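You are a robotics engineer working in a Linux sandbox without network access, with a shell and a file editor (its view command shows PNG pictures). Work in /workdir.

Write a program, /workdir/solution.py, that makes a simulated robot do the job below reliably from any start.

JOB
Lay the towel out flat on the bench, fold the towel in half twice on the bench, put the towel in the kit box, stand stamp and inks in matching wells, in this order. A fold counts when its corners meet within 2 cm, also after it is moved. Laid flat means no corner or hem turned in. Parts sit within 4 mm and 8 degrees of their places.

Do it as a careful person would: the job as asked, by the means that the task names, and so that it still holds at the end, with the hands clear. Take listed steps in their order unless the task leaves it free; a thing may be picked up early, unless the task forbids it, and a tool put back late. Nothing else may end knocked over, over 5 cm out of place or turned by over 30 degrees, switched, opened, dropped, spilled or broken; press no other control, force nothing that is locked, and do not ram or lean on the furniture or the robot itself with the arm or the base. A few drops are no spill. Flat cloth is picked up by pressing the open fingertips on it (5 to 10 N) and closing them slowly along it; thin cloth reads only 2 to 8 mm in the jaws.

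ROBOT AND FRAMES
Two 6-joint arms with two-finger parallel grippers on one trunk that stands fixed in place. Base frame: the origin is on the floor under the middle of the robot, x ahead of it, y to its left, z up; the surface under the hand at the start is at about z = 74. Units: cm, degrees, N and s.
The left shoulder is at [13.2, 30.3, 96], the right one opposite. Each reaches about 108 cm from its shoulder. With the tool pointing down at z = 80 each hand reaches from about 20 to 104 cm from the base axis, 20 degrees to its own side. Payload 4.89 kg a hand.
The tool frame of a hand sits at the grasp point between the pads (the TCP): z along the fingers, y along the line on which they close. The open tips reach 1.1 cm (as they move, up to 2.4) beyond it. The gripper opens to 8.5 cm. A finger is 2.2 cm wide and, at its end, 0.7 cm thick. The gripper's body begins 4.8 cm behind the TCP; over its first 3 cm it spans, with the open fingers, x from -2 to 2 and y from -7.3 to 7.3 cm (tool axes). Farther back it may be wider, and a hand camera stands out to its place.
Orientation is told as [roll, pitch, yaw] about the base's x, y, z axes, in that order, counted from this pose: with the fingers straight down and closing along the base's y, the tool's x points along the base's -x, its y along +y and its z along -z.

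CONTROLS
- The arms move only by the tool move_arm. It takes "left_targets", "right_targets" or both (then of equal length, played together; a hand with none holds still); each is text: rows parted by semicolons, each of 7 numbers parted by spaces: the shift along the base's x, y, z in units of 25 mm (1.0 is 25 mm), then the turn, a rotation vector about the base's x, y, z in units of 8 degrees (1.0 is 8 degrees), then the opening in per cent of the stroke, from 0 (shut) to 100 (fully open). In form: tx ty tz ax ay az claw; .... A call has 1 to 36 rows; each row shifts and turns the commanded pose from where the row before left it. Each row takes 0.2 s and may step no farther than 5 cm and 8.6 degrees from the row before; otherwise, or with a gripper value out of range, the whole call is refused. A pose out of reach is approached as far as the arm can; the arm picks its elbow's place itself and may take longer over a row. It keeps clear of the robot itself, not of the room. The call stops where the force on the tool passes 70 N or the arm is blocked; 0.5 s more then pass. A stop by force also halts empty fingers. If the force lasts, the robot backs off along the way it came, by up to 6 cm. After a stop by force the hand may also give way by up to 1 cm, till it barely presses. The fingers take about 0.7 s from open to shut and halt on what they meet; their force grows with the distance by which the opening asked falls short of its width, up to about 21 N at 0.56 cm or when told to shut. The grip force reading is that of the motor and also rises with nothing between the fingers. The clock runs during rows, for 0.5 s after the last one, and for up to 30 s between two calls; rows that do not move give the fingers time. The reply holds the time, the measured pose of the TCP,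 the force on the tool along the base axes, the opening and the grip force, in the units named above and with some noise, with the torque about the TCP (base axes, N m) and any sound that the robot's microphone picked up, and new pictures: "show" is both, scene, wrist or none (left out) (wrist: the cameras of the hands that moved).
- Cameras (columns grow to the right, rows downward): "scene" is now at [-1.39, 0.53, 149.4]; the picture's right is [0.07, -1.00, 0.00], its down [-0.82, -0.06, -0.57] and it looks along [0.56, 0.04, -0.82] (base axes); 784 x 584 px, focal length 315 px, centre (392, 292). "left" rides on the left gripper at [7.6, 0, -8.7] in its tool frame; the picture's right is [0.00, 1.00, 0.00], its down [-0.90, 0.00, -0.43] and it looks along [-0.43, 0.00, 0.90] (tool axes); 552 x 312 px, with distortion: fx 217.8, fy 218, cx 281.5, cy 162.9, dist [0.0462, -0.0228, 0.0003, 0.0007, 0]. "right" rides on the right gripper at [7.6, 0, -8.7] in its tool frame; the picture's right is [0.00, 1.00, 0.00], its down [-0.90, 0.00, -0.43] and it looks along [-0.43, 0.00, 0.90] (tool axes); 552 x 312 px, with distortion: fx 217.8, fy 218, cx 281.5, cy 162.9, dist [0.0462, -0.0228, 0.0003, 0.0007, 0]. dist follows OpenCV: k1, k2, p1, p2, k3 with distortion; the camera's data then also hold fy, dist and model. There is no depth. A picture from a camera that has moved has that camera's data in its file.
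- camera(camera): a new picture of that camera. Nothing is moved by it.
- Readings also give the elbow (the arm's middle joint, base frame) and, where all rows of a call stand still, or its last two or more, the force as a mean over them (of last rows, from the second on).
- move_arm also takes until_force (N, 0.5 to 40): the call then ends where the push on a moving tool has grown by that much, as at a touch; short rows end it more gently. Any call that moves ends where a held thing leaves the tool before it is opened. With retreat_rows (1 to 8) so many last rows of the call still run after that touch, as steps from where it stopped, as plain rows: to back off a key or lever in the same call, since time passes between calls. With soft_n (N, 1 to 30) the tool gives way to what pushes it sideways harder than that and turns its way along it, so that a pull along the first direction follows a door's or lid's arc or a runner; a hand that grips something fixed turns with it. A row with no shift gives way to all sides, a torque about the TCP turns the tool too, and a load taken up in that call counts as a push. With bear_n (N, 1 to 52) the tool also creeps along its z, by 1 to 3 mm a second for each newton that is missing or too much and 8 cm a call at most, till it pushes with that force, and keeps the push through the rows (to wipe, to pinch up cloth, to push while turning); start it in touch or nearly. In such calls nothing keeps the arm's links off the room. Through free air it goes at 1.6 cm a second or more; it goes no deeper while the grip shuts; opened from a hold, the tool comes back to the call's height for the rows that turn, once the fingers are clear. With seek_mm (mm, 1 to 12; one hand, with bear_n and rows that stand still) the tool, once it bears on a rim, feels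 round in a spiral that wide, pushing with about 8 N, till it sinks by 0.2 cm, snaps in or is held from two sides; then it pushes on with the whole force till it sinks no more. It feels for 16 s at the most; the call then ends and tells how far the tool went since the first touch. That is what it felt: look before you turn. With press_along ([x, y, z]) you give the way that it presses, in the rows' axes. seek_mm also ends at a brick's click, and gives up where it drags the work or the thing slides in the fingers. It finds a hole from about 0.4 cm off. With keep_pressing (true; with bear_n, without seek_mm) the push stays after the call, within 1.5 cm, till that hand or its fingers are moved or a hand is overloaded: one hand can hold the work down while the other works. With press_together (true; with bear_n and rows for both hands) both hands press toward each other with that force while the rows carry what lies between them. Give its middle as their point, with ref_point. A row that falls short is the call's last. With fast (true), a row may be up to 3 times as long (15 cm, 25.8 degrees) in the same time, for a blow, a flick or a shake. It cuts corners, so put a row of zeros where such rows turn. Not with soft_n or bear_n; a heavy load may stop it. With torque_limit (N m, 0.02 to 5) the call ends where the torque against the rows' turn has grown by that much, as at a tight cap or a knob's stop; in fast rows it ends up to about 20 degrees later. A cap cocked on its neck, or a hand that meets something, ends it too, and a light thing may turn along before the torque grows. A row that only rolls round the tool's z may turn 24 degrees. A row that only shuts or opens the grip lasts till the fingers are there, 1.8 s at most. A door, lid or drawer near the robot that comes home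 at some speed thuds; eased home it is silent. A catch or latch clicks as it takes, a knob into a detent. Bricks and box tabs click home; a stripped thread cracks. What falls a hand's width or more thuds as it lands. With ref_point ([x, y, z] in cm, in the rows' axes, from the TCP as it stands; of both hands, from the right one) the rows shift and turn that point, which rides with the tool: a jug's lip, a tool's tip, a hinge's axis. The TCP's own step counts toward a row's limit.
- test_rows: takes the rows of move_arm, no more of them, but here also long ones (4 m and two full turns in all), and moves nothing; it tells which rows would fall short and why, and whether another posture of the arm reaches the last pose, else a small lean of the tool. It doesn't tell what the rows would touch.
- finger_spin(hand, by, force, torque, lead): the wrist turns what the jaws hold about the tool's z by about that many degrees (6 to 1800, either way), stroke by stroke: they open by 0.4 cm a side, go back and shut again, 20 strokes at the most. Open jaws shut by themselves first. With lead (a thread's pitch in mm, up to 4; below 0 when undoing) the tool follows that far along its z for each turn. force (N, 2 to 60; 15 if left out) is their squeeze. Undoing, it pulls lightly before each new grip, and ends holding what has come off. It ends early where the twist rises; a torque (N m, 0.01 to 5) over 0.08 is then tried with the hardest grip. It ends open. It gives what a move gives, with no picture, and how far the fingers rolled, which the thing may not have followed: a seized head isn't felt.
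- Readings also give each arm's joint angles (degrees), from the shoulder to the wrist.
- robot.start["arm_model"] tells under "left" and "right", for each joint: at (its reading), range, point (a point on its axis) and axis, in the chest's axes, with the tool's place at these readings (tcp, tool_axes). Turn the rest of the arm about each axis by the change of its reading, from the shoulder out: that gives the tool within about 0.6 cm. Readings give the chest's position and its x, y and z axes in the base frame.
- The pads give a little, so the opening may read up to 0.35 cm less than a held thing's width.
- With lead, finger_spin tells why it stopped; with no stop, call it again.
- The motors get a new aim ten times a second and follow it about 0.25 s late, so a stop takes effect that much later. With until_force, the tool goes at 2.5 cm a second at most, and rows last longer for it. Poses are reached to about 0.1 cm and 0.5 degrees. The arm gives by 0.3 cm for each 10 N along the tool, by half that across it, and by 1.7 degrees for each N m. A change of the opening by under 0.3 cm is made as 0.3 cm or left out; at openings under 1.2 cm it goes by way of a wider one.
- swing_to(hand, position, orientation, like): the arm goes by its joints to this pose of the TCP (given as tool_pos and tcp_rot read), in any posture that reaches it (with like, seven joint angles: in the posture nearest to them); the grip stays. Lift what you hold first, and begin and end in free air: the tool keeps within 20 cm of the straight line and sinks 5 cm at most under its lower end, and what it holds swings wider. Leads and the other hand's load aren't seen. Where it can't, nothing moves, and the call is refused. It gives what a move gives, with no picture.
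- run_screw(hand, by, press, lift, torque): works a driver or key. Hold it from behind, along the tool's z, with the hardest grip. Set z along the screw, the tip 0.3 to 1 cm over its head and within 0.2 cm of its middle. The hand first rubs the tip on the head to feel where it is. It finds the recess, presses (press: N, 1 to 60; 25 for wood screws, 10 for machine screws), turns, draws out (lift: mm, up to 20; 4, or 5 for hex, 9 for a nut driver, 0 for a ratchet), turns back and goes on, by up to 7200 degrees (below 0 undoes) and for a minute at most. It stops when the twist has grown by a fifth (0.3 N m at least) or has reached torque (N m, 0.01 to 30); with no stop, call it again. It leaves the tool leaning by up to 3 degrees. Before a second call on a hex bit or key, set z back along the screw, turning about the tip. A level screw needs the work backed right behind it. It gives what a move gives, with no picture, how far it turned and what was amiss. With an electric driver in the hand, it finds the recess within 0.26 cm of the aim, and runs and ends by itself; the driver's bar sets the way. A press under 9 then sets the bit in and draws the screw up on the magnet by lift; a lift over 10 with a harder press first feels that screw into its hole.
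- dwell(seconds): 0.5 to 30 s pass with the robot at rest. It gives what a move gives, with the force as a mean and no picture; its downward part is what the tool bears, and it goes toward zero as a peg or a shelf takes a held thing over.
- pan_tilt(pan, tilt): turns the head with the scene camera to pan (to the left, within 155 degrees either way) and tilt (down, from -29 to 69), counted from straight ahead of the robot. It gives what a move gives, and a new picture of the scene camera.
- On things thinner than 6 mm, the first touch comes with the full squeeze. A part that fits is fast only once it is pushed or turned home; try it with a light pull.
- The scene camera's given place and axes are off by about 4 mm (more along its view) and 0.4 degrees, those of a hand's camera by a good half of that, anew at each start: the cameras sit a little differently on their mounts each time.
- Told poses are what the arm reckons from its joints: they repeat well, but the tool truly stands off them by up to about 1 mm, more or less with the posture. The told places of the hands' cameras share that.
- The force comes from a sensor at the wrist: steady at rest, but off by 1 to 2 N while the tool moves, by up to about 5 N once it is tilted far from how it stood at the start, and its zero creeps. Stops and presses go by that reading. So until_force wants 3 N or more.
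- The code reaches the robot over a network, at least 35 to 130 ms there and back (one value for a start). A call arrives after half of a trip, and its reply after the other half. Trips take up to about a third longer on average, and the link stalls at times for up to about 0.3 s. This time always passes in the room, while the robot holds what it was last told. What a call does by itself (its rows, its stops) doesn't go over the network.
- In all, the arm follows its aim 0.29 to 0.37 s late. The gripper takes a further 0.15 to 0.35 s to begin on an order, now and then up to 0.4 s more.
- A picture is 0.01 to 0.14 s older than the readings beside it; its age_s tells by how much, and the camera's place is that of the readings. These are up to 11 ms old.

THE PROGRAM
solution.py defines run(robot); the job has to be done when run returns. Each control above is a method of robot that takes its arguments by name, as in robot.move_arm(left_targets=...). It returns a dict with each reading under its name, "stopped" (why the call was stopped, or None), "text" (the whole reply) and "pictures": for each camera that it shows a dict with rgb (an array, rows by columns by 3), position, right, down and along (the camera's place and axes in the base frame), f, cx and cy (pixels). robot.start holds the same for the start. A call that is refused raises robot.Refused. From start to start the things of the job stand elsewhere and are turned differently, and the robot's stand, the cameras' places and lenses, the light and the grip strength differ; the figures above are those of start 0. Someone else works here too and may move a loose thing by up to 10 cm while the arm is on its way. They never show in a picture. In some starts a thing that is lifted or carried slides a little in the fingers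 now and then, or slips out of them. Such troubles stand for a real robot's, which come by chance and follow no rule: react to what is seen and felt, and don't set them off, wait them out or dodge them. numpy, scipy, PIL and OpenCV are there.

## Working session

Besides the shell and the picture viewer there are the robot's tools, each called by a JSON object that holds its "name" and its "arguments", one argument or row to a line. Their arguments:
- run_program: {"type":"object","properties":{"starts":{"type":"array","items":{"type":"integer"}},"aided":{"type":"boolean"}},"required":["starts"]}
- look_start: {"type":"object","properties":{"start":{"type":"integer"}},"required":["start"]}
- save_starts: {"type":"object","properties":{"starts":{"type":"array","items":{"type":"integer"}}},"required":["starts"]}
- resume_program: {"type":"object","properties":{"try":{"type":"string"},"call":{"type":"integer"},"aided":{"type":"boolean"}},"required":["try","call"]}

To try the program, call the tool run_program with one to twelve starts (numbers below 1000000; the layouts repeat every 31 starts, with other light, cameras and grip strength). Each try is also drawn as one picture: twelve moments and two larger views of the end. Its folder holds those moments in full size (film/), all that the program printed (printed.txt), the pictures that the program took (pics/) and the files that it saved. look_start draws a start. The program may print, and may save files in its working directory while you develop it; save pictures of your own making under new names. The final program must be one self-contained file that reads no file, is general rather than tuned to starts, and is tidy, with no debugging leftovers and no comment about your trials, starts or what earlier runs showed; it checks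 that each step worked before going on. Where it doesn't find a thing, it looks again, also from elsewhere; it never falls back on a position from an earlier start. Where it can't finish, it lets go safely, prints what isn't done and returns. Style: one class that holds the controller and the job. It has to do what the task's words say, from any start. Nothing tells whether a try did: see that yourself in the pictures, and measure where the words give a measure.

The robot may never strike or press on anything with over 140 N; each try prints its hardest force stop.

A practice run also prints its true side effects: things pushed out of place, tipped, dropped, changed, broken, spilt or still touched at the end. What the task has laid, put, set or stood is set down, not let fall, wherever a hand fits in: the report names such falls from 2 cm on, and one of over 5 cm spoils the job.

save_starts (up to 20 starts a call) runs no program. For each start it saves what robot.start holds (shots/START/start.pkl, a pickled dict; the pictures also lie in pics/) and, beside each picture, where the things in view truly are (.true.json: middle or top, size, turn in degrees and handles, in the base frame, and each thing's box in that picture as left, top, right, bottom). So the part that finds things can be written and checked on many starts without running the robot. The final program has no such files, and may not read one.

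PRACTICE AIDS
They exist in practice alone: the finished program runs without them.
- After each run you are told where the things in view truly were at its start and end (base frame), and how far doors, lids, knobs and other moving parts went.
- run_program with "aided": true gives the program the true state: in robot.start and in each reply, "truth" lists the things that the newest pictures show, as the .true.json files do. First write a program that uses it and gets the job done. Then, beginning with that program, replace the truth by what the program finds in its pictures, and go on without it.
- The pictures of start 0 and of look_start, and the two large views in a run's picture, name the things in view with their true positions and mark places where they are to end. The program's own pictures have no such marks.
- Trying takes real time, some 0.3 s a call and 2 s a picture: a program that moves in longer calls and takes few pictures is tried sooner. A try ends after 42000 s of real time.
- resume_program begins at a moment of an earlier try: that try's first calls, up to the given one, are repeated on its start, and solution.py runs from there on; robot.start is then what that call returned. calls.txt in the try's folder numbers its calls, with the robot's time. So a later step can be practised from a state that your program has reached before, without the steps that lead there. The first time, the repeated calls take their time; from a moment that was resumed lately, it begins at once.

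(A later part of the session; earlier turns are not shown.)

{"name": "run_program", "arguments": {
  "starts": [0,1,3,4,7,9,12,16,17,22,26,29],
  "aided": true
}}

```text
start 0: the program ran to its end; ended at 410 s after 193 calls; force stops 0; side effects: none; picture: runs/046_start0/film.png
truly, at the start (base frame, cm): towel middle [58.6, 82.1, 76.2], its own corners [[53.9, 94.4, 74.1], [63.9, 83.2, 74.1], [48.6, 74.0, 74.4], [61.6, 92.4, 74.1]], 18% lying open; bench top [67.3, 15.5, 74.0], turned -90.0 degrees; kit box top [43.8, 23.8, 74.5], turned -90.0 degrees; dot stamp middle [47.8, -0.6, 77.6], turned -175.0 degrees; red ink pot middle [54.4, -0.1, 76.9], turned -85.0 degrees; yellow ink pot middle [41.2, -1.1, 76.9], turned -85.0 degrees; green ink pot middle [34.6, -1.6, 76.9], turned -85.0 degrees; blue ink pot middle [60.9, 0.5, 76.9], turned -85.0 degrees; ink tray middle [47.8, -0.6, 74.5], turned -85.0 degrees; kit box middle [43.8, 20.5, 75.8], turned -90.0 degrees
truly, at the end (base frame, cm): towel middle [44.2, 24.0, 75.1], its own corners [[56.2, 29.8, 74.9], [55.5, 30.8, 75.9], [57.5, 31.5, 75.1], [54.2, 31.5, 75.1]], 26% lying open; bench top [67.3, 15.5, 74.0], turned -90.0 degrees; kit box top [43.8, 23.8, 74.5], turned -90.0 degrees; dot stamp middle [47.8, -0.6, 77.6], turned -175.0 degrees; red ink pot middle [54.4, -0.1, 76.9], turned -85.0 degrees; yellow ink pot middle [41.2, -1.1, 76.9], turned -85.0 degrees; green ink pot middle [34.6, -1.6, 76.9], turned -85.0 degrees; blue ink pot middle [60.9, 0.5, 76.9], turned -85.0 degrees; kit box middle [43.8, 20.5, 75.8], turned -90.0 degrees; yellow t-shirt middle [62.0, -42.5, 76.2], its own corners (two of the hem, then the upper outer ends) [[56.9, -44.8, 74.3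], [62.4, -41.9, 74.2], [65.2, -48.7, 74.1], [57.6, -31.0, 74.1]], the middle of its top edge [66.5, -39.0, 74.2], 22% lying open; ink tray middle [47.8, -0.6, 74.5], turned -85.0 degrees

start 1: the program ran to its end; ended at 499 s after 252 calls; force stops 0; side effects: none; picture: runs/046_start1/film.png
truly, at the start (base frame, cm): towel middle [75.6, 25.4, 76.8], its own corners [[71.7, 38.5, 74.1], [82.8, 27.7, 74.1], [62.9, 14.8, 74.1], [74.1, 34.4, 78.4]], 15% lying open; bench top [82.3, -29.5, 74.0], turned -90.0 degrees; kit box top [58.8, -21.2, 74.5], turned -90.0 degrees; dot stamp middle [59.9, -47.3, 77.6], turned -177.0 degrees; red ink pot middle [66.5, -47.0, 76.9], turned -87.0 degrees; yellow ink pot middle [53.4, -47.7, 76.9], turned -87.0 degrees; green ink pot middle [46.8, -48.0, 76.9], turned -87.0 degrees; blue ink pot middle [73.1, -46.6, 76.9], turned -87.0 degrees; ink tray middle [59.9, -47.3, 74.5], turned -87.0 degrees; kit box middle [58.8, -24.5, 75.8], turned -90.0 degrees
truly, at the end (base frame, cm): towel middle [59.2, -21.2, 74.9], its own corners [[69.1, -11.9, 74.6], [71.6, -14.4, 74.6], [71.5, -14.3, 74.7], [71.4, -14.2, 75.4]], 27% lying open; bench top [82.3, -29.5, 74.0], turned -90.0 degrees; kit box top [58.8, -21.2, 74.5], turned -90.0 degrees; dot stamp middle [59.9, -47.3, 77.6], turned -177.0 degrees; red ink pot middle [66.5, -47.0, 76.9], turned -87.0 degrees; yellow ink pot middle [53.4, -47.7, 76.9], turned -87.0 degrees; green ink pot middle [46.8, -48.0, 76.9], turned -87.0 degrees; blue ink pot middle [73.1, -46.6, 76.9], turned -87.0 degrees; kit box middle [58.8, -24.5, 75.8], turned -90.0 degrees; ink tray middle [59.9, -47.3, 74.5], turned -87.0 degrees

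start 3: the program ran to its end; ended at 572 s after 264 calls; force stops 0; side effects: none; picture: runs/046_start3/film.png
truly, at the start (base frame, cm): towel middle [79.0, 38.4, 76.7], its own corners [[74.9, 51.4, 74.1], [85.2, 40.2, 74.1], [67.4, 31.9, 74.1], [78.8, 51.9, 77.3]], 17% lying open; bench top [82.3, -19.5, 74.0], turned -90.0 degrees; kit box top [58.8, -11.2, 74.5], turned -90.0 degrees; dot stamp middle [59.2, -36.7, 77.8], turned 178.0 degrees; red ink pot middle [67.3, -35.8, 76.9], turned -55.0 degrees; yellow ink pot middle [53.2, -38.3, 76.9], turned -82.0 degrees; green ink pot middle [46.7, -39.2, 76.9], turned -82.0 degrees; blue ink pot middle [72.8, -35.6, 76.9], turned -82.0 degrees; ink tray middle [59.8, -37.4, 74.5], turned -82.0 degrees; kit box middle [58.8, -14.5, 75.8], turned -90.0 degrees
truly, at the end (base frame, cm): towel middle [59.0, -10.4, 75.1], its own corners [[71.2, -3.6, 75.0], [69.5, -2.1, 75.7], [68.7, -1.6, 75.3], [71.1, -2.4, 74.6]], 27% lying open; bench top [82.3, -19.5, 74.0], turned -90.0 degrees; kit box top [58.8, -11.2, 74.5], turned -90.0 degrees; dot stamp middle [59.2, -36.7, 77.8], turned 178.0 degrees; red ink pot middle [67.3, -35.8, 76.9], turned -55.0 degrees; yellow ink pot middle [53.2, -38.3, 76.9], turned -82.0 degrees; green ink pot middle [46.7, -39.2, 76.9], turned -82.0 degrees; blue ink pot middle [72.8, -35.6, 76.9], turned -82.0 degrees; kit box middle [58.8, -14.5, 75.8], turned -90.0 degrees; ink tray middle [59.8, -37.4, 74.5], turned -82.0 degrees

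start 4: the program ran to its end; ended at 489 s after 196 calls; force stops 0; side effects: none; picture: runs/046_start4/film.png
truly, at the start (base frame, cm): towel middle [75.1, 41.6, 76.3], its own corners [[68.3, 52.7, 74.1], [80.9, 44.3, 74.1], [68.9, 32.4, 74.1], [69.4, 52.3, 74.3]], 17% lying open; bench top [87.3, -14.5, 74.0], turned -90.0 degrees; kit box top [63.8, -6.2, 74.5], turned -90.0 degrees; dot stamp middle [68.7, -31.5, 77.6], turned -172.0 degrees; red ink pot middle [75.2, -30.6, 76.9], turned -82.0 degrees; yellow ink pot middle [62.2, -32.4, 76.9], turned -82.0 degrees; green ink pot middle [55.6, -33.3, 76.9], turned -82.0 degrees; blue ink pot middle [81.8, -29.7, 76.9], turned -82.0 degrees; ink tray middle [68.7, -31.5, 74.5], turned -82.0 degrees; kit box middle [63.8, -9.5, 75.8], turned -90.0 degrees
truly, at the end (base frame, cm): towel middle [70.7, 28.6, 75.1], its own corners [[70.0, 16.4, 74.1], [89.8, 41.6, 74.7], [83.5, 40.3, 74.1], [60.3, 23.5, 74.8]], 40% lying open; bench top [87.3, -14.5, 74.0], turned -90.0 degrees; kit box top [63.8, -6.2, 74.5], turned -90.0 degrees; dot stamp middle [68.7, -31.5, 77.6], turned -172.0 degrees; red ink pot middle [75.2, -30.6, 76.9], turned -82.0 degrees; yellow ink pot middle [62.2, -32.4, 76.9], turned -82.0 degrees; green ink pot middle [55.6, -33.3, 76.9], turned -82.0 degrees; blue ink pot middle [81.8, -29.7, 76.9], turned -82.0 degrees; kit box middle [63.8, -9.5, 75.8], turned -90.0 degrees; ink tray middle [68.7, -31.5, 74.5], turned -82.0 degrees
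EXC <run_path>.Late

start 7: the program ran to its end; ended at 523 s after 217 calls; force stops 0; side effects: none; picture: runs/046_start7/film.png
truly, at the start (base frame, cm): towel middle [60.6, 33.3, 76.6], its own corners [[58.7, 46.6, 74.1], [66.7, 32.7, 74.1], [50.8, 26.0, 74.1], [65.0, 42.7, 76.1]], 16% lying open; bench top [77.3, -24.5, 74.0], turned -90.0 degrees; kit box top [53.8, -16.2, 74.5], turned -90.0 degrees; dot stamp middle [56.8, -43.5, 77.6], turned -176.0 degrees; red ink pot middle [63.4, -43.1, 76.9], turned -86.0 degrees; yellow ink pot middle [50.3, -44.0, 76.9], turned -86.0 degrees; green ink pot middle [43.7, -44.4, 76.9], turned -86.0 degrees; blue ink pot middle [70.0, -42.6, 76.9], turned -86.0 degrees; ink tray middle [56.8, -43.5, 74.5], turned -86.0 degrees; kit box middle [53.8, -19.5, 75.8], turned -90.0 degrees; yellow t-shirt middle [72.0, -82.5, 76.2], its own corners (two of the hem, then the upper outer ends) [[67.0, -84.8, 74.3], [72.4, -81.9, 74.2], [75.3, -88.7, 74.1], [67.6, -71.0, 74.1]], the middle of its top edge [76.6, -79.0, 74.2], 22% lying open
truly, at the end (base frame, cm): towel middle [73.5, 19.4, 74.4], its own corners [[57.9, 44.4, 74.2], [92.2, 12.2, 74.1], [65.9, -2.5, 74.8], [86.4, 34.3, 75.7]], 54% lying open; bench top [77.3, -24.5, 74.0], turned -90.0 degrees; kit box top [53.8, -16.2, 74.5], turned -90.0 degrees; dot stamp middle [56.8, -43.5, 77.6], turned -176.0 degrees; red ink pot middle [63.4, -43.1, 76.9], turned -86.0 degrees; yellow ink pot middle [50.3, -44.0, 76.9], turned -86.0 degrees; green ink pot middle [43.7, -44.4, 76.9], turned -86.0 degrees; blue ink pot middle [70.0, -42.6, 76.9], turned -86.0 degrees; kit box middle [53.8, -19.5, 75.8], turned -90.0 degrees; ink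 tray middle [56.8, -43.5, 74.5], turned -86.0 degrees
EXC <run_path>.Late

start 9: the program ran to its end; ended at 452 s after 227 calls; force stops 0; side effects: none; picture: runs/046_start9/film.png
truly, at the start (base frame, cm): towel middle [85.5, 32.2, 76.3], its own corners [[83.5, 45.6, 74.1], [91.1, 31.8, 74.1], [71.7, 26.9, 74.1], [89.0, 45.1, 74.7]], 20% lying open; bench top [92.3, -29.5, 74.0], turned -90.0 degrees; kit box top [68.8, -21.2, 74.5], turned -90.0 degrees; dot stamp middle [72.2, -46.4, 77.6], turned -174.0 degrees; red ink pot middle [78.7, -45.6, 76.9], turned -84.0 degrees; yellow ink pot middle [65.6, -47.1, 76.9], turned -84.0 degrees; green ink pot middle [59.1, -47.8, 76.9], turned -84.0 degrees; blue ink pot middle [85.3, -44.9, 76.9], turned -84.0 degrees; kit box middle [68.8, -24.5, 75.8], turned -90.0 degrees; ink tray middle [72.2, -46.4, 74.5], turned -84.0 degrees
truly, at the end (base frame, cm): towel middle [75.3, 19.8, 74.1], its own corners [[92.9, -3.7, 74.1], [91.2, 43.2, 75.1], [57.5, 42.4, 74.2], [58.6, -3.4, 74.9]], 98% lying open; bench top [92.3, -29.5, 74.0], turned -90.0 degrees; kit box top [68.8, -21.2, 74.5], turned -90.0 degrees; dot stamp middle [72.2, -46.4, 77.6], turned -174.0 degrees; red ink pot middle [78.7, -45.6, 76.9], turned -84.0 degrees; blue ink pot middle [85.3, -44.9, 76.9], turned -84.0 degrees; kit box middle [68.8, -24.5, 75.8], turned -90.0 degrees
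EXC <run_path>.Late

start 12: the program ran to its end; ended at 467 s after 235 calls; force stops 0; side effects: none; picture: runs/046_start12/film.png
truly, at the start (base frame, cm): towel middle [57.1, 67.9, 76.3], its own corners [[51.2, 80.2, 74.1], [62.8, 69.7, 74.1], [49.2, 58.2, 74.5], [58.3, 79.4, 75.4]], 19% lying open; bench top [62.3, 10.5, 74.0], turned -90.0 degrees; kit box top [38.8, 18.8, 74.5], turned -90.0 degrees; dot stamp middle [40.7, -8.0, 77.6], turned -177.0 degrees; red ink pot middle [47.3, -7.6, 76.9], turned -87.0 degrees; yellow ink pot middle [34.1, -8.3, 76.9], turned -87.0 degrees; green ink pot middle [27.5, -8.6, 76.9], turned -87.0 degrees; blue ink pot middle [53.9, -7.3, 76.9], turned -87.0 degrees; kit box middle [38.8, 15.5, 75.8], turned -90.0 degrees; ink tray middle [40.7, -8.0, 74.5], turned -87.0 degrees
truly, at the end (base frame, cm): towel middle [39.5, 19.3, 74.9], its own corners [[50.4, 27.7, 74.6], [50.3, 27.8, 75.1], [50.7, 27.9, 74.9], [50.5, 27.1, 74.8]], 25% lying open; bench top [62.3, 10.5, 74.0], turned -90.0 degrees; kit box top [38.8, 18.8, 74.5], turned -90.0 degrees; dot stamp middle [40.7, -8.0, 77.6], turned -177.0 degrees; red ink pot middle [47.3, -7.6, 76.9], turned -87.0 degrees; yellow ink pot middle [34.1, -8.3, 76.9], turned -87.0 degrees; green ink pot middle [27.5, -8.6, 76.9], turned -87.0 degrees; blue ink pot middle [53.9, -7.3, 76.9], turned -87.0 degrees; kit box middle [38.8, 15.5, 75.8], turned -90.0 degrees; yellow t-shirt middle [57.0, -47.5, 76.2], its own corners (two of the hem, then the upper outer ends) [[51.9, -49.8, 74.3], [57.4, -46.9, 74.2], [60.2, -53.7, 74.1], [52.6, -36.0, 74.1]], the middle of its top edge [61.5, -44.0, 74.2], 22% lying open; ink tray middle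 [40.7, -8.0, 74.5], turned -87.0 degrees

start 16: the program ran to its end; ended at 416 s after 208 calls; force stops 0; side effects: none; picture: runs/046_start16/film.png
truly, at the start (base frame, cm): towel middle [68.4, 85.1, 77.0], its own corners [[62.0, 96.3, 74.1], [74.4, 87.3, 74.1], [59.4, 74.8, 74.1], [69.8, 95.5, 79.1]], 14% lying open; bench top [72.3, 20.5, 74.0], turned -90.0 degrees; kit box top [48.8, 28.8, 74.5], turned -90.0 degrees; dot stamp middle [53.6, 0.7, 77.6], turned 176.0 degrees; red ink pot middle [60.2, 0.2, 76.9], turned -94.0 degrees; yellow ink pot middle [47.0, 1.2, 76.9], turned -94.0 degrees; green ink pot middle [40.4, 1.6, 76.9], turned -94.0 degrees; blue ink pot middle [66.8, -0.2, 76.9], turned -94.0 degrees; ink tray middle [53.6, 0.7, 74.5], turned -94.0 degrees; kit box middle [48.8, 25.5, 75.8], turned -90.0 degrees
truly, at the end (base frame, cm): towel middle [49.9, 29.6, 75.0], its own corners [[62.7, 37.3, 76.2], [60.5, 37.8, 75.1], [60.8, 38.2, 74.6], [60.6, 37.9, 75.3]], 25% lying open; bench top [72.3, 20.5, 74.0], turned -90.0 degrees; kit box top [48.8, 28.8, 74.5], turned -90.0 degrees; dot stamp middle [53.6, 0.7, 77.6], turned 176.0 degrees; red ink pot middle [60.2, 0.2, 76.9], turned -94.0 degrees; yellow ink pot middle [47.0, 1.2, 76.9], turned -94.0 degrees; green ink pot middle [40.4, 1.6, 76.9], turned -94.0 degrees; blue ink pot middle [66.8, -0.2, 76.9], turned -94.0 degrees; kit box middle [48.8, 25.5, 75.8], turned -90.0 degrees; yellow t-shirt middle [67.0, -37.5, 76.2], its own corners (two of the hem, then the upper outer ends) [[61.9, -39.8, 74.3], [67.4, -36.9, 74.2], [70.2, -43.7, 74.1], [62.6, -26.0, 74.1]], the middle of its top edge [71.5, -34.0, 74.2], 22% lying open; ink tray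 middle [53.6, 0.7, 74.5], turned -94.0 degrees

start 17: the program ran to its end; ended at 454 s after 222 calls; force stops 1, the hardest at 71 N; side effects: none; picture: runs/046_start17/film.png
truly, at the start (base frame, cm): towel middle [94.3, 36.6, 76.5], its own corners [[89.0, 48.9, 74.2], [100.1, 38.1, 74.1], [84.3, 32.8, 74.1], [95.1, 47.9, 77.5]], 19% lying open; bench top [102.3, -19.5, 74.0], turned -90.0 degrees; kit box top [78.8, -11.2, 74.5], turned -90.0 degrees; dot stamp middle [82.3, -36.9, 77.6], turned 173.0 degrees; red ink pot middle [88.9, -37.7, 76.9], turned -97.0 degrees; yellow ink pot middle [75.8, -36.0, 76.9], turned -97.0 degrees; green ink pot middle [69.3, -35.2, 76.9], turned -97.0 degrees; blue ink pot middle [95.2, -37.4, 76.9], turned -163.0 degrees; ink tray middle [82.3, -36.9, 74.5], turned -97.0 degrees; kit box middle [78.8, -14.5, 75.8], turned -90.0 degrees
truly, at the end (base frame, cm): towel middle [76.5, 22.5, 74.3], its own corners [[81.3, -0.2, 74.2], [88.6, 44.6, 74.1], [88.1, 44.0, 74.4], [80.3, -0.4, 77.5]], 50% lying open; bench top [102.3, -19.5, 74.0], turned -90.0 degrees; kit box top [80.9, -11.7, 74.5], turned -91.0 degrees; kit box middle [80.9, -15.0, 75.8], turned -91.0 degrees

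start 22: the program ran to its end; ended at 642 s after 307 calls; force stops 0; side effects: none; picture: runs/046_start22/film.png
truly, at the start (base frame, cm): towel middle [74.1, 66.5, 76.9], its own corners [[65.5, 76.5, 74.1], [79.3, 69.9, 74.2], [66.8, 53.8, 74.1], [70.6, 76.8, 79.0]], 16% lying open; bench top [77.3, 10.5, 74.0], turned -90.0 degrees; kit box top [53.8, 18.8, 74.5], turned -90.0 degrees; dot stamp middle [54.7, -8.7, 77.6], turned 175.0 degrees; red ink pot middle [61.3, -9.2, 76.9], turned -95.0 degrees; yellow ink pot middle [48.2, -8.1, 76.9], turned -95.0 degrees; green ink pot middle [41.6, -7.6, 76.9], turned -95.0 degrees; blue ink pot middle [66.9, -8.7, 76.9], turned -12.0 degrees; ink tray middle [54.7, -8.7, 74.5], turned -95.0 degrees; kit box middle [53.8, 15.5, 75.8], turned -90.0 degrees
truly, at the end (base frame, cm): towel middle [54.3, 18.5, 75.0], its own corners [[66.1, 25.0, 74.9], [66.2, 25.3, 74.9], [64.6, 26.1, 76.2], [66.6, 25.8, 74.6]], 26% lying open; bench top [77.3, 10.5, 74.0], turned -90.0 degrees; kit box top [53.8, 18.8, 74.5], turned -90.0 degrees; dot stamp middle [54.7, -8.7, 77.6], turned 175.0 degrees; red ink pot middle [61.3, -9.2, 76.9], turned -95.0 degrees; yellow ink pot middle [48.2, -8.1, 76.9], turned -95.0 degrees; green ink pot middle [41.6, -7.6, 76.9], turned -95.0 degrees; blue ink pot middle [66.9, -8.7, 76.9], turned -12.0 degrees; kit box middle [53.8, 15.5, 75.8], turned -90.0 degrees; ink tray middle [54.7, -8.7, 74.5], turned -95.0 degrees; yellow t-shirt middle [72.0, -47.5, 76.2], its own corners (two of the hem, then the upper outer ends) [[66.9, -49.8, 74.3], [72.4, -46.9, 74.2], [75.2, -53.7, 74.1], [67.6, -36.0, 74.1]], the middle of its top edge [76.5, -44.0, 74.2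], 22% lying open

start 26: the program ran to its end; ended at 478 s after 202 calls; force stops 0; side effects: none; picture: runs/046_start26/film.png
truly, at the start (base frame, cm): towel middle [58.1, 37.4, 76.6], its own corners [[52.1, 49.3, 74.1], [64.3, 38.7, 74.1], [48.5, 27.5, 74.1], [56.6, 47.9, 75.9]], 17% lying open; bench top [72.3, -19.5, 74.0], turned -90.0 degrees; kit box top [48.8, -11.2, 74.5], turned -90.0 degrees; dot stamp middle [50.6, -39.1, 77.6], turned 180.0 degrees; red ink pot middle [57.2, -39.1, 76.9], turned -90.0 degrees; yellow ink pot middle [43.7, -40.0, 76.9], turned 153.0 degrees; green ink pot middle [37.4, -39.0, 76.9], turned -90.0 degrees; blue ink pot middle [63.8, -39.1, 76.9], turned -90.0 degrees; ink tray middle [50.6, -39.1, 74.5], turned -90.0 degrees; kit box middle [48.8, -14.5, 75.8], turned -90.0 degrees; yellow t-shirt middle [67.0, -77.5, 76.2], its own corners (two of the hem, then the upper outer ends) [[61.9, -79.8, 74.3], [67.4, -76.9, 74.2], [70.2, -83.7, 74.1], [62.6, -66.0, 74.1]], the middle of its top edge [71.5, -74.0, 74.2], 22% lying open
truly, at the end (base frame, cm): towel middle [78.5, 23.5, 74.2], its own corners [[68.2, 50.1, 74.3], [56.3, 7.3, 75.0], [88.2, -3.8, 74.4], [100.5, 41.5, 75.6]], 98% lying open; bench top [72.3, -19.5, 74.0], turned -90.0 degrees; kit box top [48.6, -11.9, 74.5], turned -89.0 degrees; dot stamp middle [50.6, -39.1, 77.6], turned 180.0 degrees; red ink pot middle [57.2, -39.1, 76.9], turned -90.0 degrees; yellow ink pot middle [43.7, -40.0, 76.9], turned 153.0 degrees; green ink pot middle [37.4, -39.0, 76.9], turned -90.0 degrees; blue ink pot middle [63.8, -39.1, 76.9], turned -90.0 degrees; kit box middle [48.6, -15.2, 75.8], turned -89.0 degrees
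EXC <run_path>.Late

start 29: the program ran to its end; ended at 433 s after 220 calls; force stops 0; side effects: none; picture: runs/046_start29/film.png
truly, at the start (base frame, cm): towel middle [75.5, 8.5, 76.5], its own corners [[66.1, 18.9, 74.1], [80.6, 13.0, 74.1], [66.6, -3.4, 74.1], [73.0, 19.3, 76.6]], 18% lying open; bench top [87.3, -54.5, 74.0], turned -90.0 degrees; kit box top [63.8, -46.2, 74.5], turned -90.0 degrees; dot stamp middle [68.6, -71.1, 77.6], turned -175.0 degrees; red ink pot middle [76.4, -71.1, 76.9], turned -84.0 degrees; yellow ink pot middle [62.0, -71.6, 76.9], turned -85.0 degrees; green ink pot middle [55.4, -72.2, 76.9], turned -85.0 degrees; blue ink pot middle [81.7, -70.1, 76.9], turned -85.0 degrees; kit box middle [63.8, -49.5, 75.8], turned -90.0 degrees; ink tray middle [68.6, -71.1, 74.5], turned -85.0 degrees
truly, at the end (base frame, cm): towel middle [64.6, -45.3, 74.9], its own corners [[75.4, -36.1, 74.6], [73.6, -38.4, 74.9], [75.9, -37.0, 75.0], [73.5, -35.6, 76.3]], 26% lying open; bench top [87.3, -54.5, 74.0], turned -90.0 degrees; kit box top [63.8, -46.2, 74.5], turned -90.0 degrees; dot stamp middle [68.6, -71.1, 77.6], turned -175.0 degrees; red ink pot middle [76.4, -71.1, 76.9], turned -84.0 degrees; yellow ink pot middle [62.0, -71.6, 76.9], turned -85.0 degrees; green ink pot middle [55.4, -72.2, 76.9], turned -85.0 degrees; kit box middle [63.8, -49.5, 75.8], turned -90.0 degrees; ink tray middle [68.6, -71.1, 74.5], turned -85.0 degrees
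```

```bash
cd /workdir && cat > tmp/gh.py <<'EOF'
# per start: corner offsets (relative to stationary bottom corner) along the stages
import sys,glob,re,pickle,numpy as np
sys.path.insert(0,'dev'); from t5 import recs
for d in sorted(glob.glob('runs/%s_start*'%sys.argv[1]),key=lambda d:int(d.split('start')[1])):
    if sys.argv[2:] and d.split('start')[1] not in sys.argv[2:]: continue
    o=[]
    for l in open(d+'/log.txt'):
        p=l.split()
        if l.startswith('>> FLAT'): o.append('FLAT t'+p[3])
        elif l.startswith('>> GAP'):
            if p[2] in('f1.pin','f1.top','f1.hold','f2.jut','f2.top','bx.hold','f2.shv','bx.shv','bx.rel'): continue
            g=[float(p[5]),float(p[6])]; two=len(p)>12 and p[7]=='01/23'
            o.append(p[2]+'@'+p[3]+':%.1f,%.1f'%tuple(g)+('/%.1f'%max(g+[float(p[i]) for i in(8,9,11,12)]) if two else ''))
        elif l.startswith('>> BRINK'): o.append('edge'+p[4].strip(']'))
        elif l.startswith('>> JUT'): o.append('JUT'+''.join(p[5:6])+''.join(p[9:]))
        elif l.startswith('>> CLASP'): o.append('w'+p[3])
        elif l.startswith(('>> ERR','>> BOXED')): o.append(l[3:70].strip())
    print(d.split('start')[1]+':',*o)
EOF
python3 tmp/gh.py 046; python3 tmp/fl.py 046 | cut -c1-420
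```

```text
0: FLAT t192 f1.rel@115:2.2,3.0 f1.br@120:2.2,1.8 f2.see@124:2.2,1.8 edge95.3 f2.see@135:2.3,2.0 edge95.3 JUT98[[1.8,4.0,-1.2],[0.7,5.6,-1.6]] f2.cl@148:2.9,2.0 w0.29 f2.hold@152:2.9,1.9/3.5 f2.rel@157:2.9,1.4/2.9 bx.see@163:2.9,1.4/2.9 bx.see@172:2.8,1.5/2.8 bx.pin@178:2.8,1.5/2.8 bx.see@193:2.6,2.3/3.3 BOXED 193 410
1: FLAT t161 f1.rel@87:33.9,32.5 ERR 97 the towel slipped from a hand FLAT t304 f1.rel@166:32.4,33.5 f1.rel@190:1.9,0.2 f1.br@195:0.8,0.2 f2.see@197:0.8,0.2 edge50.3 JUT89[[1.8,5.7,-1.6],[2.1,5.0,-0.2]] f2.cl@210:1.0,0.2 w0.27 f2.hold@215:3.3,0.2/3.4 f2.rel@220:0.6,0.3/1.1 bx.see@226:0.6,0.3/1.1 bx.see@235:0.6,0.2/1.1 bx.pin@240:1.3,0.2/1.7 bx.see@252:3.3,0.2/3.5 BOXED 252 499
3: FLAT t395 f1.rel@205:1.9,1.7 f2.see@207:1.9,1.7 edge60.3 JUT91[[0.5,5.6,-1.0],[1.0,4.9,-2.5]] f2.cl@220:1.8,1.7 w0.28 f2.hold@225:1.8,1.9/4.2 f2.rel@230:1.9,1.2/2.1 bx.see@236:1.9,1.2/2.1 bx.see@245:1.8,1.3/2.1 bx.pin@251:1.8,0.5/2.2 bx.see@264:1.3,1.0/3.2 BOXED 264 571
4:
7:
9: FLAT t242 ERR 137 the towel slipped from a hand
12: FLAT t271 f1.rel@142:32.1,33.3 f1.rel@166:0.9,0.5 f2.see@168:0.9,0.5 edge90.3 f2.see@178:0.8,0.6 edge90.3 JUT93[[1.0,5.3,-2.1],[1.5,5.4,-1.9]] f2.cl@191:0.9,2.6 w0.32 f2.hold@195:0.8,3.0/5.2 f2.rel@200:0.8,1.0/1.5 bx.see@206:0.8,1.0/1.5 bx.see@214:0.8,1.0/1.4 bx.pin@220:0.8,1.0/1.4 bx.see@235:0.6,0.5/0.8 BOXED 235 467
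16: FLAT t184 f1.rel@107:33.2,32.7 f1.rel@131:1.4,2.7 f1.br@136:1.4,1.8 f2.see@140:1.4,1.8 edge100.3 f2.see@153:1.2,1.8 edge100.3 JUT104[[0.9,4.6,-3.7],[-0.4,5.0,-3.8]] f2.cl@166:1.6,1.8 w0.32 f2.hold@170:3.4,1.8/7.2 f2.rel@175:1.4,0.9/2.6 bx.see@181:1.4,0.9/2.6 bx.see@190:1.3,1.1/2.7 bx.pin@195:1.4,1.0/2.6 bx.see@208:2.4,0.7/2.6 BOXED 208 416
17: FLAT t411 ERR 217 a hand did not get to its place
22: FLAT t447 f1.rel@239:2.7,1.7 f2.see@241:2.7,1.7 edge90.4 f2.see@252:2.7,1.8 edge90.4 JUT101[[1.2,4.4,-1.4],[-0.2,4.9,-3.4]] f2.cl@265:2.7,2.7 w0.28 f2.hold@269:2.6,2.5/4.2 f2.rel@274:2.0,1.9/3.1 bx.see@280:2.0,1.9/3.1 bx.see@288:1.2,1.8/2.0 bx.pin@293:1.2,1.8/1.9 bx.see@307:1.0,2.2/2.6 BOXED 307 642
26:
29: FLAT t255 f1.rel@139:34.0,32.3 f1.rel@163:1.4,2.1 f2.see@165:1.4,2.1 edge25.4 JUT89[[1.8,5.7,-0.8],[1.1,6.1,-1.3]] f2.cl@178:2.5,2.2 w0.4 f2.hold@183:2.4,2.0/3.9 f2.rel@188:1.9,2.3/3.4 bx.see@194:1.9,2.3/3.4 bx.see@203:1.8,2.2/3.3 bx.pin@208:1.7,2.1/3.3 bx.see@220:2.6,2.7/3.1 BOXED 220 433
0 20 T 33 Sf 73 Sf 99(0.6) 99(0.8) 99(0.5) FLAT@192 ||
1 15 T 36 Sn 93(2.6) Sf 101(1.0) 100(0.8) FLAT@161 || 95(3.8) 96(3.4) sl 96(3.1) 95(3.4) Sf 101(0.8) 100(0.6) FLAT@304 ||
3 19 T 39 Sf 56 Sn 77 Sn 97(1.4) Sf 88 Sf 100(1.6) 99(1.8) i i 101(1.1) 100(1.2) i 101(1.1) 100(1.3) FLAT@395 ||
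4 18 T 37 Sn 88 T Sf 45 x 27 T 44 Sn 52 Sf 93(1.8) x 16 T
7 17 T 42 Sf 55 53 Sf 40 Sf 47 47 T 31 28 28 Sf 56 Sn
9 22 T 39 Sn 58 Sf 100(1.0) 101(1.0) 99(1.2) i 101(0.7) 99(1.0) i 101(0.7) 99(0.9) FLAT@242 || 87 88 82 74 Sf 100(1.3) 100(1.3) 99(1.5) i 100(0.8) 99(1.1) i
12 20 T 37 Sn 56 Sf 88 Sf 100(0.8) 100(0.6) 100(1.0) i 100(0.7) 100(0.6) FLAT@271 ||
16 15 T 31 Sf 56 Sf 98(1.1) 98(1.1) FLAT@184 ||
17 21 T 28 Sn 37 Sn 83 Sn 92(2.2) Sn 93(2.0) Sf 99(1.4) 98(1.9) i 99(1.3) i 99(1.1) FLAT@411 ||
22 17 T 45 Sf 54 Sf 76 Sf 87 x 86 x 86 x 87 x 86 T 45 Sn 48 Sf 99(1.2) 98(1.3) i 99(0.8) FLAT@447 ||
26 19 T 38 Sf 55 T 38 Sn 54 Sf 87 Sf 91(2.8) Sf 85 Sf
29 19 T 33 Sn 59 Sf 92(1.9) Sf 99(0.8) 98(1.4) i 98(0.9) FLAT@255 ||
```

```bash
cd /workdir && cat > tmp/gl.py <<'EOF'
# corners by layer in the pad's frame (beyond the end, beyond the hems, height), relative to the bottom one
import sys,glob,re,pickle,numpy as np,ast
def states(d):
    out={}
    with open(d+'/states.pkl','rb') as f:
        while 1:
            try: r=pickle.load(f); out[r[0]]=r
            except EOFError: return out
if __name__=='__main__':
 for d in sorted(glob.glob('runs/%s_start*'%sys.argv[1]),key=lambda d:int(d.split('start')[1])):
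    if sys.argv[2:] and d.split('start')[1] not in sys.argv[2:]: continue
    S=states(d); L=open(d+'/log.txt').read().split('\n'); o=[]; order=None; h=90
    for i,l in enumerate(L):
        p=l.split()
        if l.startswith('>> JUT'): h=float(p[5])
        if not l.startswith('>> GAP'): continue
        K=np.array(S[int(p[3])][3]['towel']['own_corners'])
        if p[2]=='f1.pin':
            far=np.argsort(-K[:,0])[:2]; near=np.argsort(K[:,0])[:2]; far=far[np.argsort(K[far,1])]; near=near[np.argsort(K[near,1])]; order=[far[0],near[0],near[1],far[1]]
        if p[2].endswith('see') and L[i+1].startswith('>> BOX'):
            a=float(L[i+1].split()[-1].strip(']')); v=K[order[0],:2]-np.array(ast.literal_eval(L[i+1][L[i+1].rindex('['):])[:2])
            if p[2]=='f2.see': h=a
            else: h=a+90*round((np.degrees(np.arctan2(v[1],v[0]))+144-a)/90)
        u=-np.array([np.cos(np.radians(h)),np.sin(np.radians(h))]); w=np.array([-u[1],u[0]])
        F=lambda k,b,s=1:'(%.1f,%.1f,%.1f)'%(s*(K[k]-K[b])[:2]@u,(K[k]-K[b])[:2]@w,(K[k]-K[b])[2])
        if p[2]=='f2.see' and not any('f2.see' in x for x in o[-1:]): o.append('\n  f2.see@%s R%s L%s'%(p[3],F(order[1],order[0]),F(order[2],order[3],-1)))
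        if p[2] in('f2.hold','bx.see'): o.append('\n  '*(p[2]=='f2.hold')+p[2]+'@'+p[3]+''.join(F(k,order[0]) for k in order[1+(p[2]=='f2.hold'):]))
    if o: print(d.split('start')[1]+':',*o)
EOF
python3 tmp/gl.py 046; cat dev/cr.py; for s in 1 9 12 16 17 29; do echo -n "$s: "; awk '/>> FLAT/{f=1} /f2.see/{f=0} f' runs/046_start$s/log.txt | grep -E "^>> (pinch|ERR|span)" | cut -c4-130 | head -4; done
```

```text
0: 
  f2.see@124 R(-1.0,-0.8,1.2) L(0.2,-1.9,1.1) 
  f2.hold@152(-0.2,-1.8,3.0)(-1.7,-0.6,0.9) bx.see@163(-1.0,-0.6,0.8)(0.7,-1.9,0.0)(-1.4,-0.2,0.8) bx.see@172(-1.0,-0.7,0.9)(0.8,-2.1,0.0)(-1.3,-0.5,0.9) bx.see@193(-2.0,-0.8,0.8)(-1.2,-1.8,-0.2)(-3.3,-0.2,0.0)
1: 
  f2.see@197 R(-0.2,0.1,0.1) L(-0.2,-0.5,0.6) 
  f2.hold@215(-0.3,-1.2,0.5)(-0.5,0.5,3.3) bx.see@226(-0.2,0.2,0.1)(0.1,0.1,0.8)(-0.1,0.7,0.8) bx.see@235(-0.2,0.1,0.1)(-0.0,0.1,0.8)(-0.2,0.7,0.8) bx.see@252(-0.1,0.1,0.1)(-0.2,0.2,0.8)(-2.7,2.3,0.0)
3: 
  f2.see@207 R(1.1,0.1,1.5) L(-1.5,0.9,0.0) 
  f2.hold@225(-0.1,1.4,2.5)(0.2,0.5,4.2) bx.see@236(1.8,-0.4,0.3)(0.7,1.2,0.8)(1.6,0.5,1.3) bx.see@245(1.7,-0.2,0.3)(0.6,1.2,0.8)(1.6,0.6,1.3) bx.see@264(0.1,-1.2,0.4)(-1.6,0.4,1.1)(-2.4,0.9,0.7)
12: 
  f2.see@168 R(0.1,-0.9,0.2) L(0.2,0.1,0.4) 
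  f2.hold@195(0.3,-1.0,3.5)(-2.5,-1.3,4.4) bx.see@206(0.1,-0.8,0.2)(1.3,-0.3,0.7)(0.5,-0.8,0.8) bx.see@214(0.0,-0.8,0.2)(1.2,-0.2,0.7)(0.4,-0.8,0.8) bx.see@235(0.1,-0.6,0.2)(0.3,0.2,0.3)(-0.1,0.1,0.5)
16: 
  f2.see@140 R(-0.8,-0.9,1.3) L(0.7,-0.8,0.9) 
  f2.hold@170(-3.1,-1.2,3.4)(-5.7,-3.3,2.9) bx.see@181(-0.5,-0.5,0.6)(1.4,-0.9,2.0)(0.1,-1.3,1.7) bx.see@190(-0.6,-0.6,0.7)(1.5,-0.9,2.1)(0.3,-1.3,1.6) bx.see@208(-0.3,-0.4,0.5)(1.9,-0.9,1.6)(-0.2,-0.3,0.7)
22: 
  f2.see@241 R(-1.9,-1.2,1.5) L(-0.7,-0.8,1.3) 
  f2.hold@269(-0.3,-1.3,1.9)(-2.2,-0.8,3.5) bx.see@280(-1.0,-1.2,1.3)(-0.1,-1.1,1.2)(-1.1,-0.9,2.8) bx.see@288(-0.4,-1.1,0.2)(0.1,-1.1,0.0)(-0.4,-0.9,1.7) bx.see@307(-0.4,-0.8,0.3)(-0.4,-0.5,0.3)(-2.0,0.2,1.6)
29: 
  f2.see@165 R(-1.5,-1.4,0.6) L(-0.5,-0.7,1.1) 
  f2.hold@183(0.4,-0.3,3.6)(-2.0,-0.1,3.4) bx.see@194(-1.7,-1.3,0.7)(1.2,0.2,-0.2)(-0.1,0.8,1.0) bx.see@203(-1.6,-1.3,0.7)(1.2,0.2,-0.2)(-0.1,0.8,0.9) bx.see@220(-2.4,-1.2,-0.1)(-0.4,0.9,-0.4)(-2.3,1.6,1.3)
# crops of raw pictures round the corner stack: cr.py COLS run:call:call ...
import sys,re; sys.path.insert(0,'dev')
from off import *
T=[]
for spec in sys.argv[2:]:
    run,*ns=spec.split(':')
    for n in map(int,ns):
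        j,p=replay(run,n); im=np.clip((p.rgb-150)*1.5+140,0,255).astype(np.uint8)[...,::-1].copy()
        K=np.array(j.truth['towel']['own_corners']); k=K[np.argsort(np.linalg.norm(K[:,None]-K,axis=2).sum(1)+np.linalg.norm(K-p.position,axis=1))[0]]
        c=j.project(p,k); f=320/(17*218/np.linalg.norm(k-p.position)); M=np.array([[f,0,160-f*c[0]],[0,f,120-f*c[1]]])
        im=cv2.warpAffine(im,M,(320,240),flags=cv2.INTER_CUBIC)
        for i,k in enumerate(K):
            u=j.project(p,k)
            if np.isfinite(u).all(): cv2.circle(im,tuple(int(x) for x in M@[*u,1]),2,[(0,0,255),(0,200,0),(255,0,255),(0,140,255)][i],-1)
        cv2.putText(im,f'{run[9:]}/{n}',(3,14),0,.5,(0,0,255)); T.append(im)
sheet(T,int(sys.argv[1]))
1: pinch 79 l w 0.11 c0 [ 2.   0.6 -0.9] lean 2 sl 45 sw 0 r w 0.15 c1 [ 0.  -0.3  0.5] lean 2 sl 45 sw 0
pinch 93 l w 0.15 c0 [ 1.9  0.9 -1.2] lean 2 sl 45 sw 0
span 44.4
ERR 97 the towel slipped from a hand
9: pinch 132 l w 0.23 c1 [ 0.   0.2 -0. ] lean 2 sl 43 sw 0 r w 0.21 c0 [-0.   0.2  0.1] lean 2 sl 45 sw 0
span 46.2
ERR 137 the towel slipped from a hand
pinch 177 l w 0.21 c2 [-0.  -0.3  0.7] lean 2 sl 39 sw 0 r w 0.21 c3 [ 0.1 -0.9 -0.3] lean 19 sl 54 sw 0
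12: pinch 134 l w 0.11 c2 [ 0.1 -0.2 -0. ] lean 2 sl 45 sw 0 r w 0.16 c3 [-0.   0.3  1.4] lean 2 sl 44 sw 0
pinch 148 l w 0.19 c2 [ 0.1 -0.2  2. ] lean 2 sl 45 sw 0
span 42.9
16: pinch 99 l w 0.03 c0 [ 2.2 -0.6 -1.2] lean 2 sl 44 sw 0 r w 0.26 c1 [ 0.  0. -0.] lean 2 sl 44 sw 0
pinch 113 l w 0.19 c0 [ 0.  -0.2  0.2] lean 2 sl 44 sw 0
span 44.8
17: pinch 206 l w 0.16 c2 [-0.1 -0.3  0.2] lean 2 sl 45 sw 0 r w 0.16 c3 [0.1 0.6 2.4] lean 2 sl 44 sw 0
span 43.8
ERR 217 a hand did not get to its place
29: pinch 131 l w 0.11 c0 [ 2.   0.8 -1.2] lean 2 sl 45 sw 0 r w 0.15 c1 [ 0.1 -0.2  0.6] lean 2 sl 44 sw 0
pinch 145 l w 0.15 c0 [ 0.  -0.5  0. ] lean 2 sl 45 sw 0
span 42.3
```

```bash
cd /workdir && cat > tmp/pw.py <<'EOF'
import sys,glob,re,numpy as np
for run in sys.argv[1:]:
    W={}
    for d in glob.glob('runs/%s_start*'%run):
        ph='s'
        for l in open(d+'/log.txt'):
            if l.startswith('>> FLAT'): ph='f'
            if l.startswith('>> pinch'):
                m=re.findall(r'([lr]) w ([\d.-]+)',l)
                if len(m)==2 and ph in 'sf':
                    for h,w in m: W.setdefault(ph+h,[]).append(float(w))
                if ph=='f': ph='x'
            if l.startswith(('>> ERR','>> BOXED')): ph='s'
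    print(run,*[k+str(np.histogram(W[k],[-1,.06,.135,.175,.225,9])[0].tolist()).replace(' ','') for k in sorted(W)])
EOF
python3 tmp/pw.py 040 041 042 043 044 045 046; rm -f tmp/a.png; python3 dev/cr.py 4 046_start0:120:148:157:193 046_start1:210:215:220:252 046_start22:239:265:274:307
```

```text
040 fl[0,1,6,0,2] fr[0,0,1,4,4] sl[3,1,11,18,12] sr[6,0,16,8,15]
041 fl[0,0,0,1,13] fr[0,0,1,0,13] sl[5,2,10,10,15] sr[3,2,9,8,20]
042 fl[0,0,0,1,10] fr[0,0,0,1,10] sl[5,2,15,14,9] sr[0,1,9,9,26]
043 fl[0,0,1,1,2] fr[0,0,1,0,3] sl[2,2,8,16,18] sr[6,1,9,8,22]
044 fl[4,1,2,1,0] fr[0,1,0,3,4] sl[6,5,28,18,35] sr[5,2,19,29,37]
045 fl[1,2,4,2,4] fr[1,0,3,7,2] sl[7,7,26,23,33] sr[8,3,15,30,40]
046 fl[1,3,3,1,2] fr[0,1,6,1,2] sl[9,2,11,9,17] sr[3,2,13,18,12]
```

View /workdir/tmp/a.png

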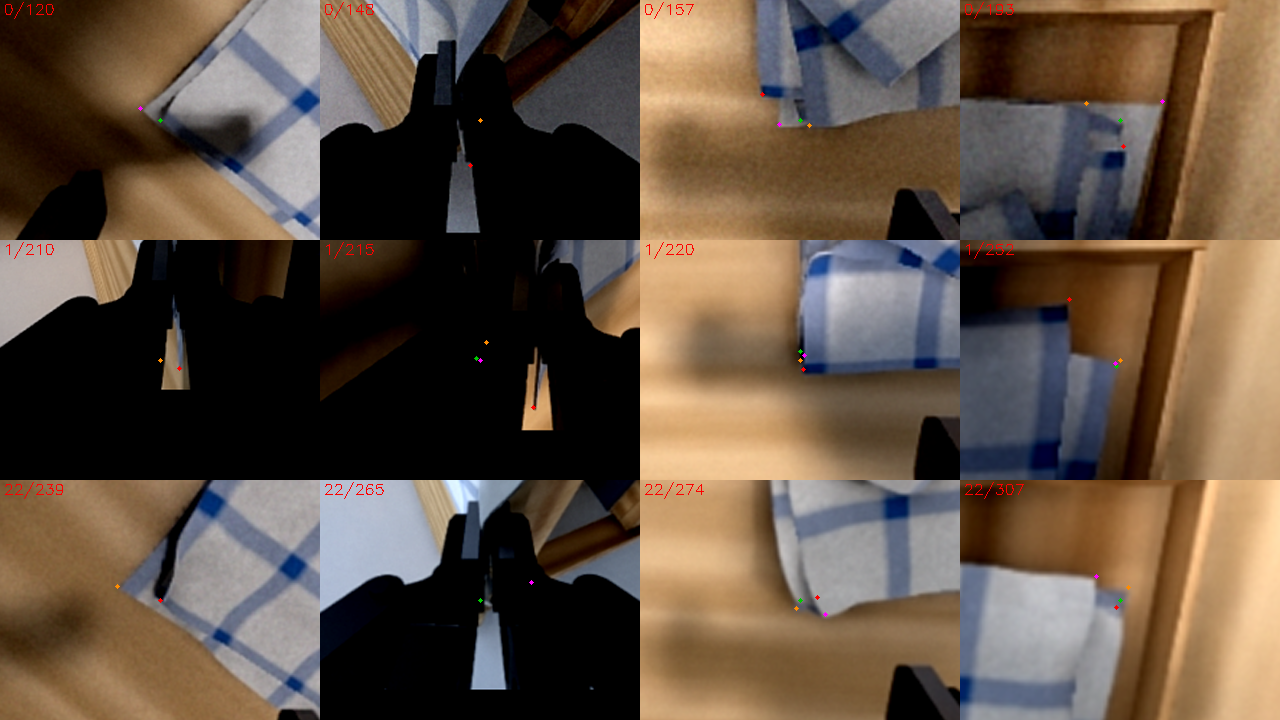

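```bash
cd /workdir && cat > dev/vs.py <<'EOF'
# top views (v*.png) cropped: vs.py COLS HALF run start:call:call ...
import sys; sys.path.insert(0,'dev')
from off import *
T=[]; h=int(sys.argv[2])*5
for spec in sys.argv[4:]:
    s,*ns=spec.split(':')
    for n in map(int,ns):
        im=cv2.imread('runs/%s_start%s/v%03d.png'%(sys.argv[3],s,n))[180-h:180+h,180-h:180+h]; im=cv2.resize(im,(200,200),interpolation=cv2.INTER_CUBIC)
        cv2.putText(im,f'{s}/{n}',(3,12),0,.45,(0,0,255)); T.append(im)
sheet(T,int(sys.argv[1]))
EOF
rm -f tmp/a.png; python3 dev/vs.py 7 17 046 0:163 1:226 3:236 12:206 16:181 22:280 29:194 0:193 1:252 3:264 12:235 16:208 22:307 29:220
```

```text
(no output)
```

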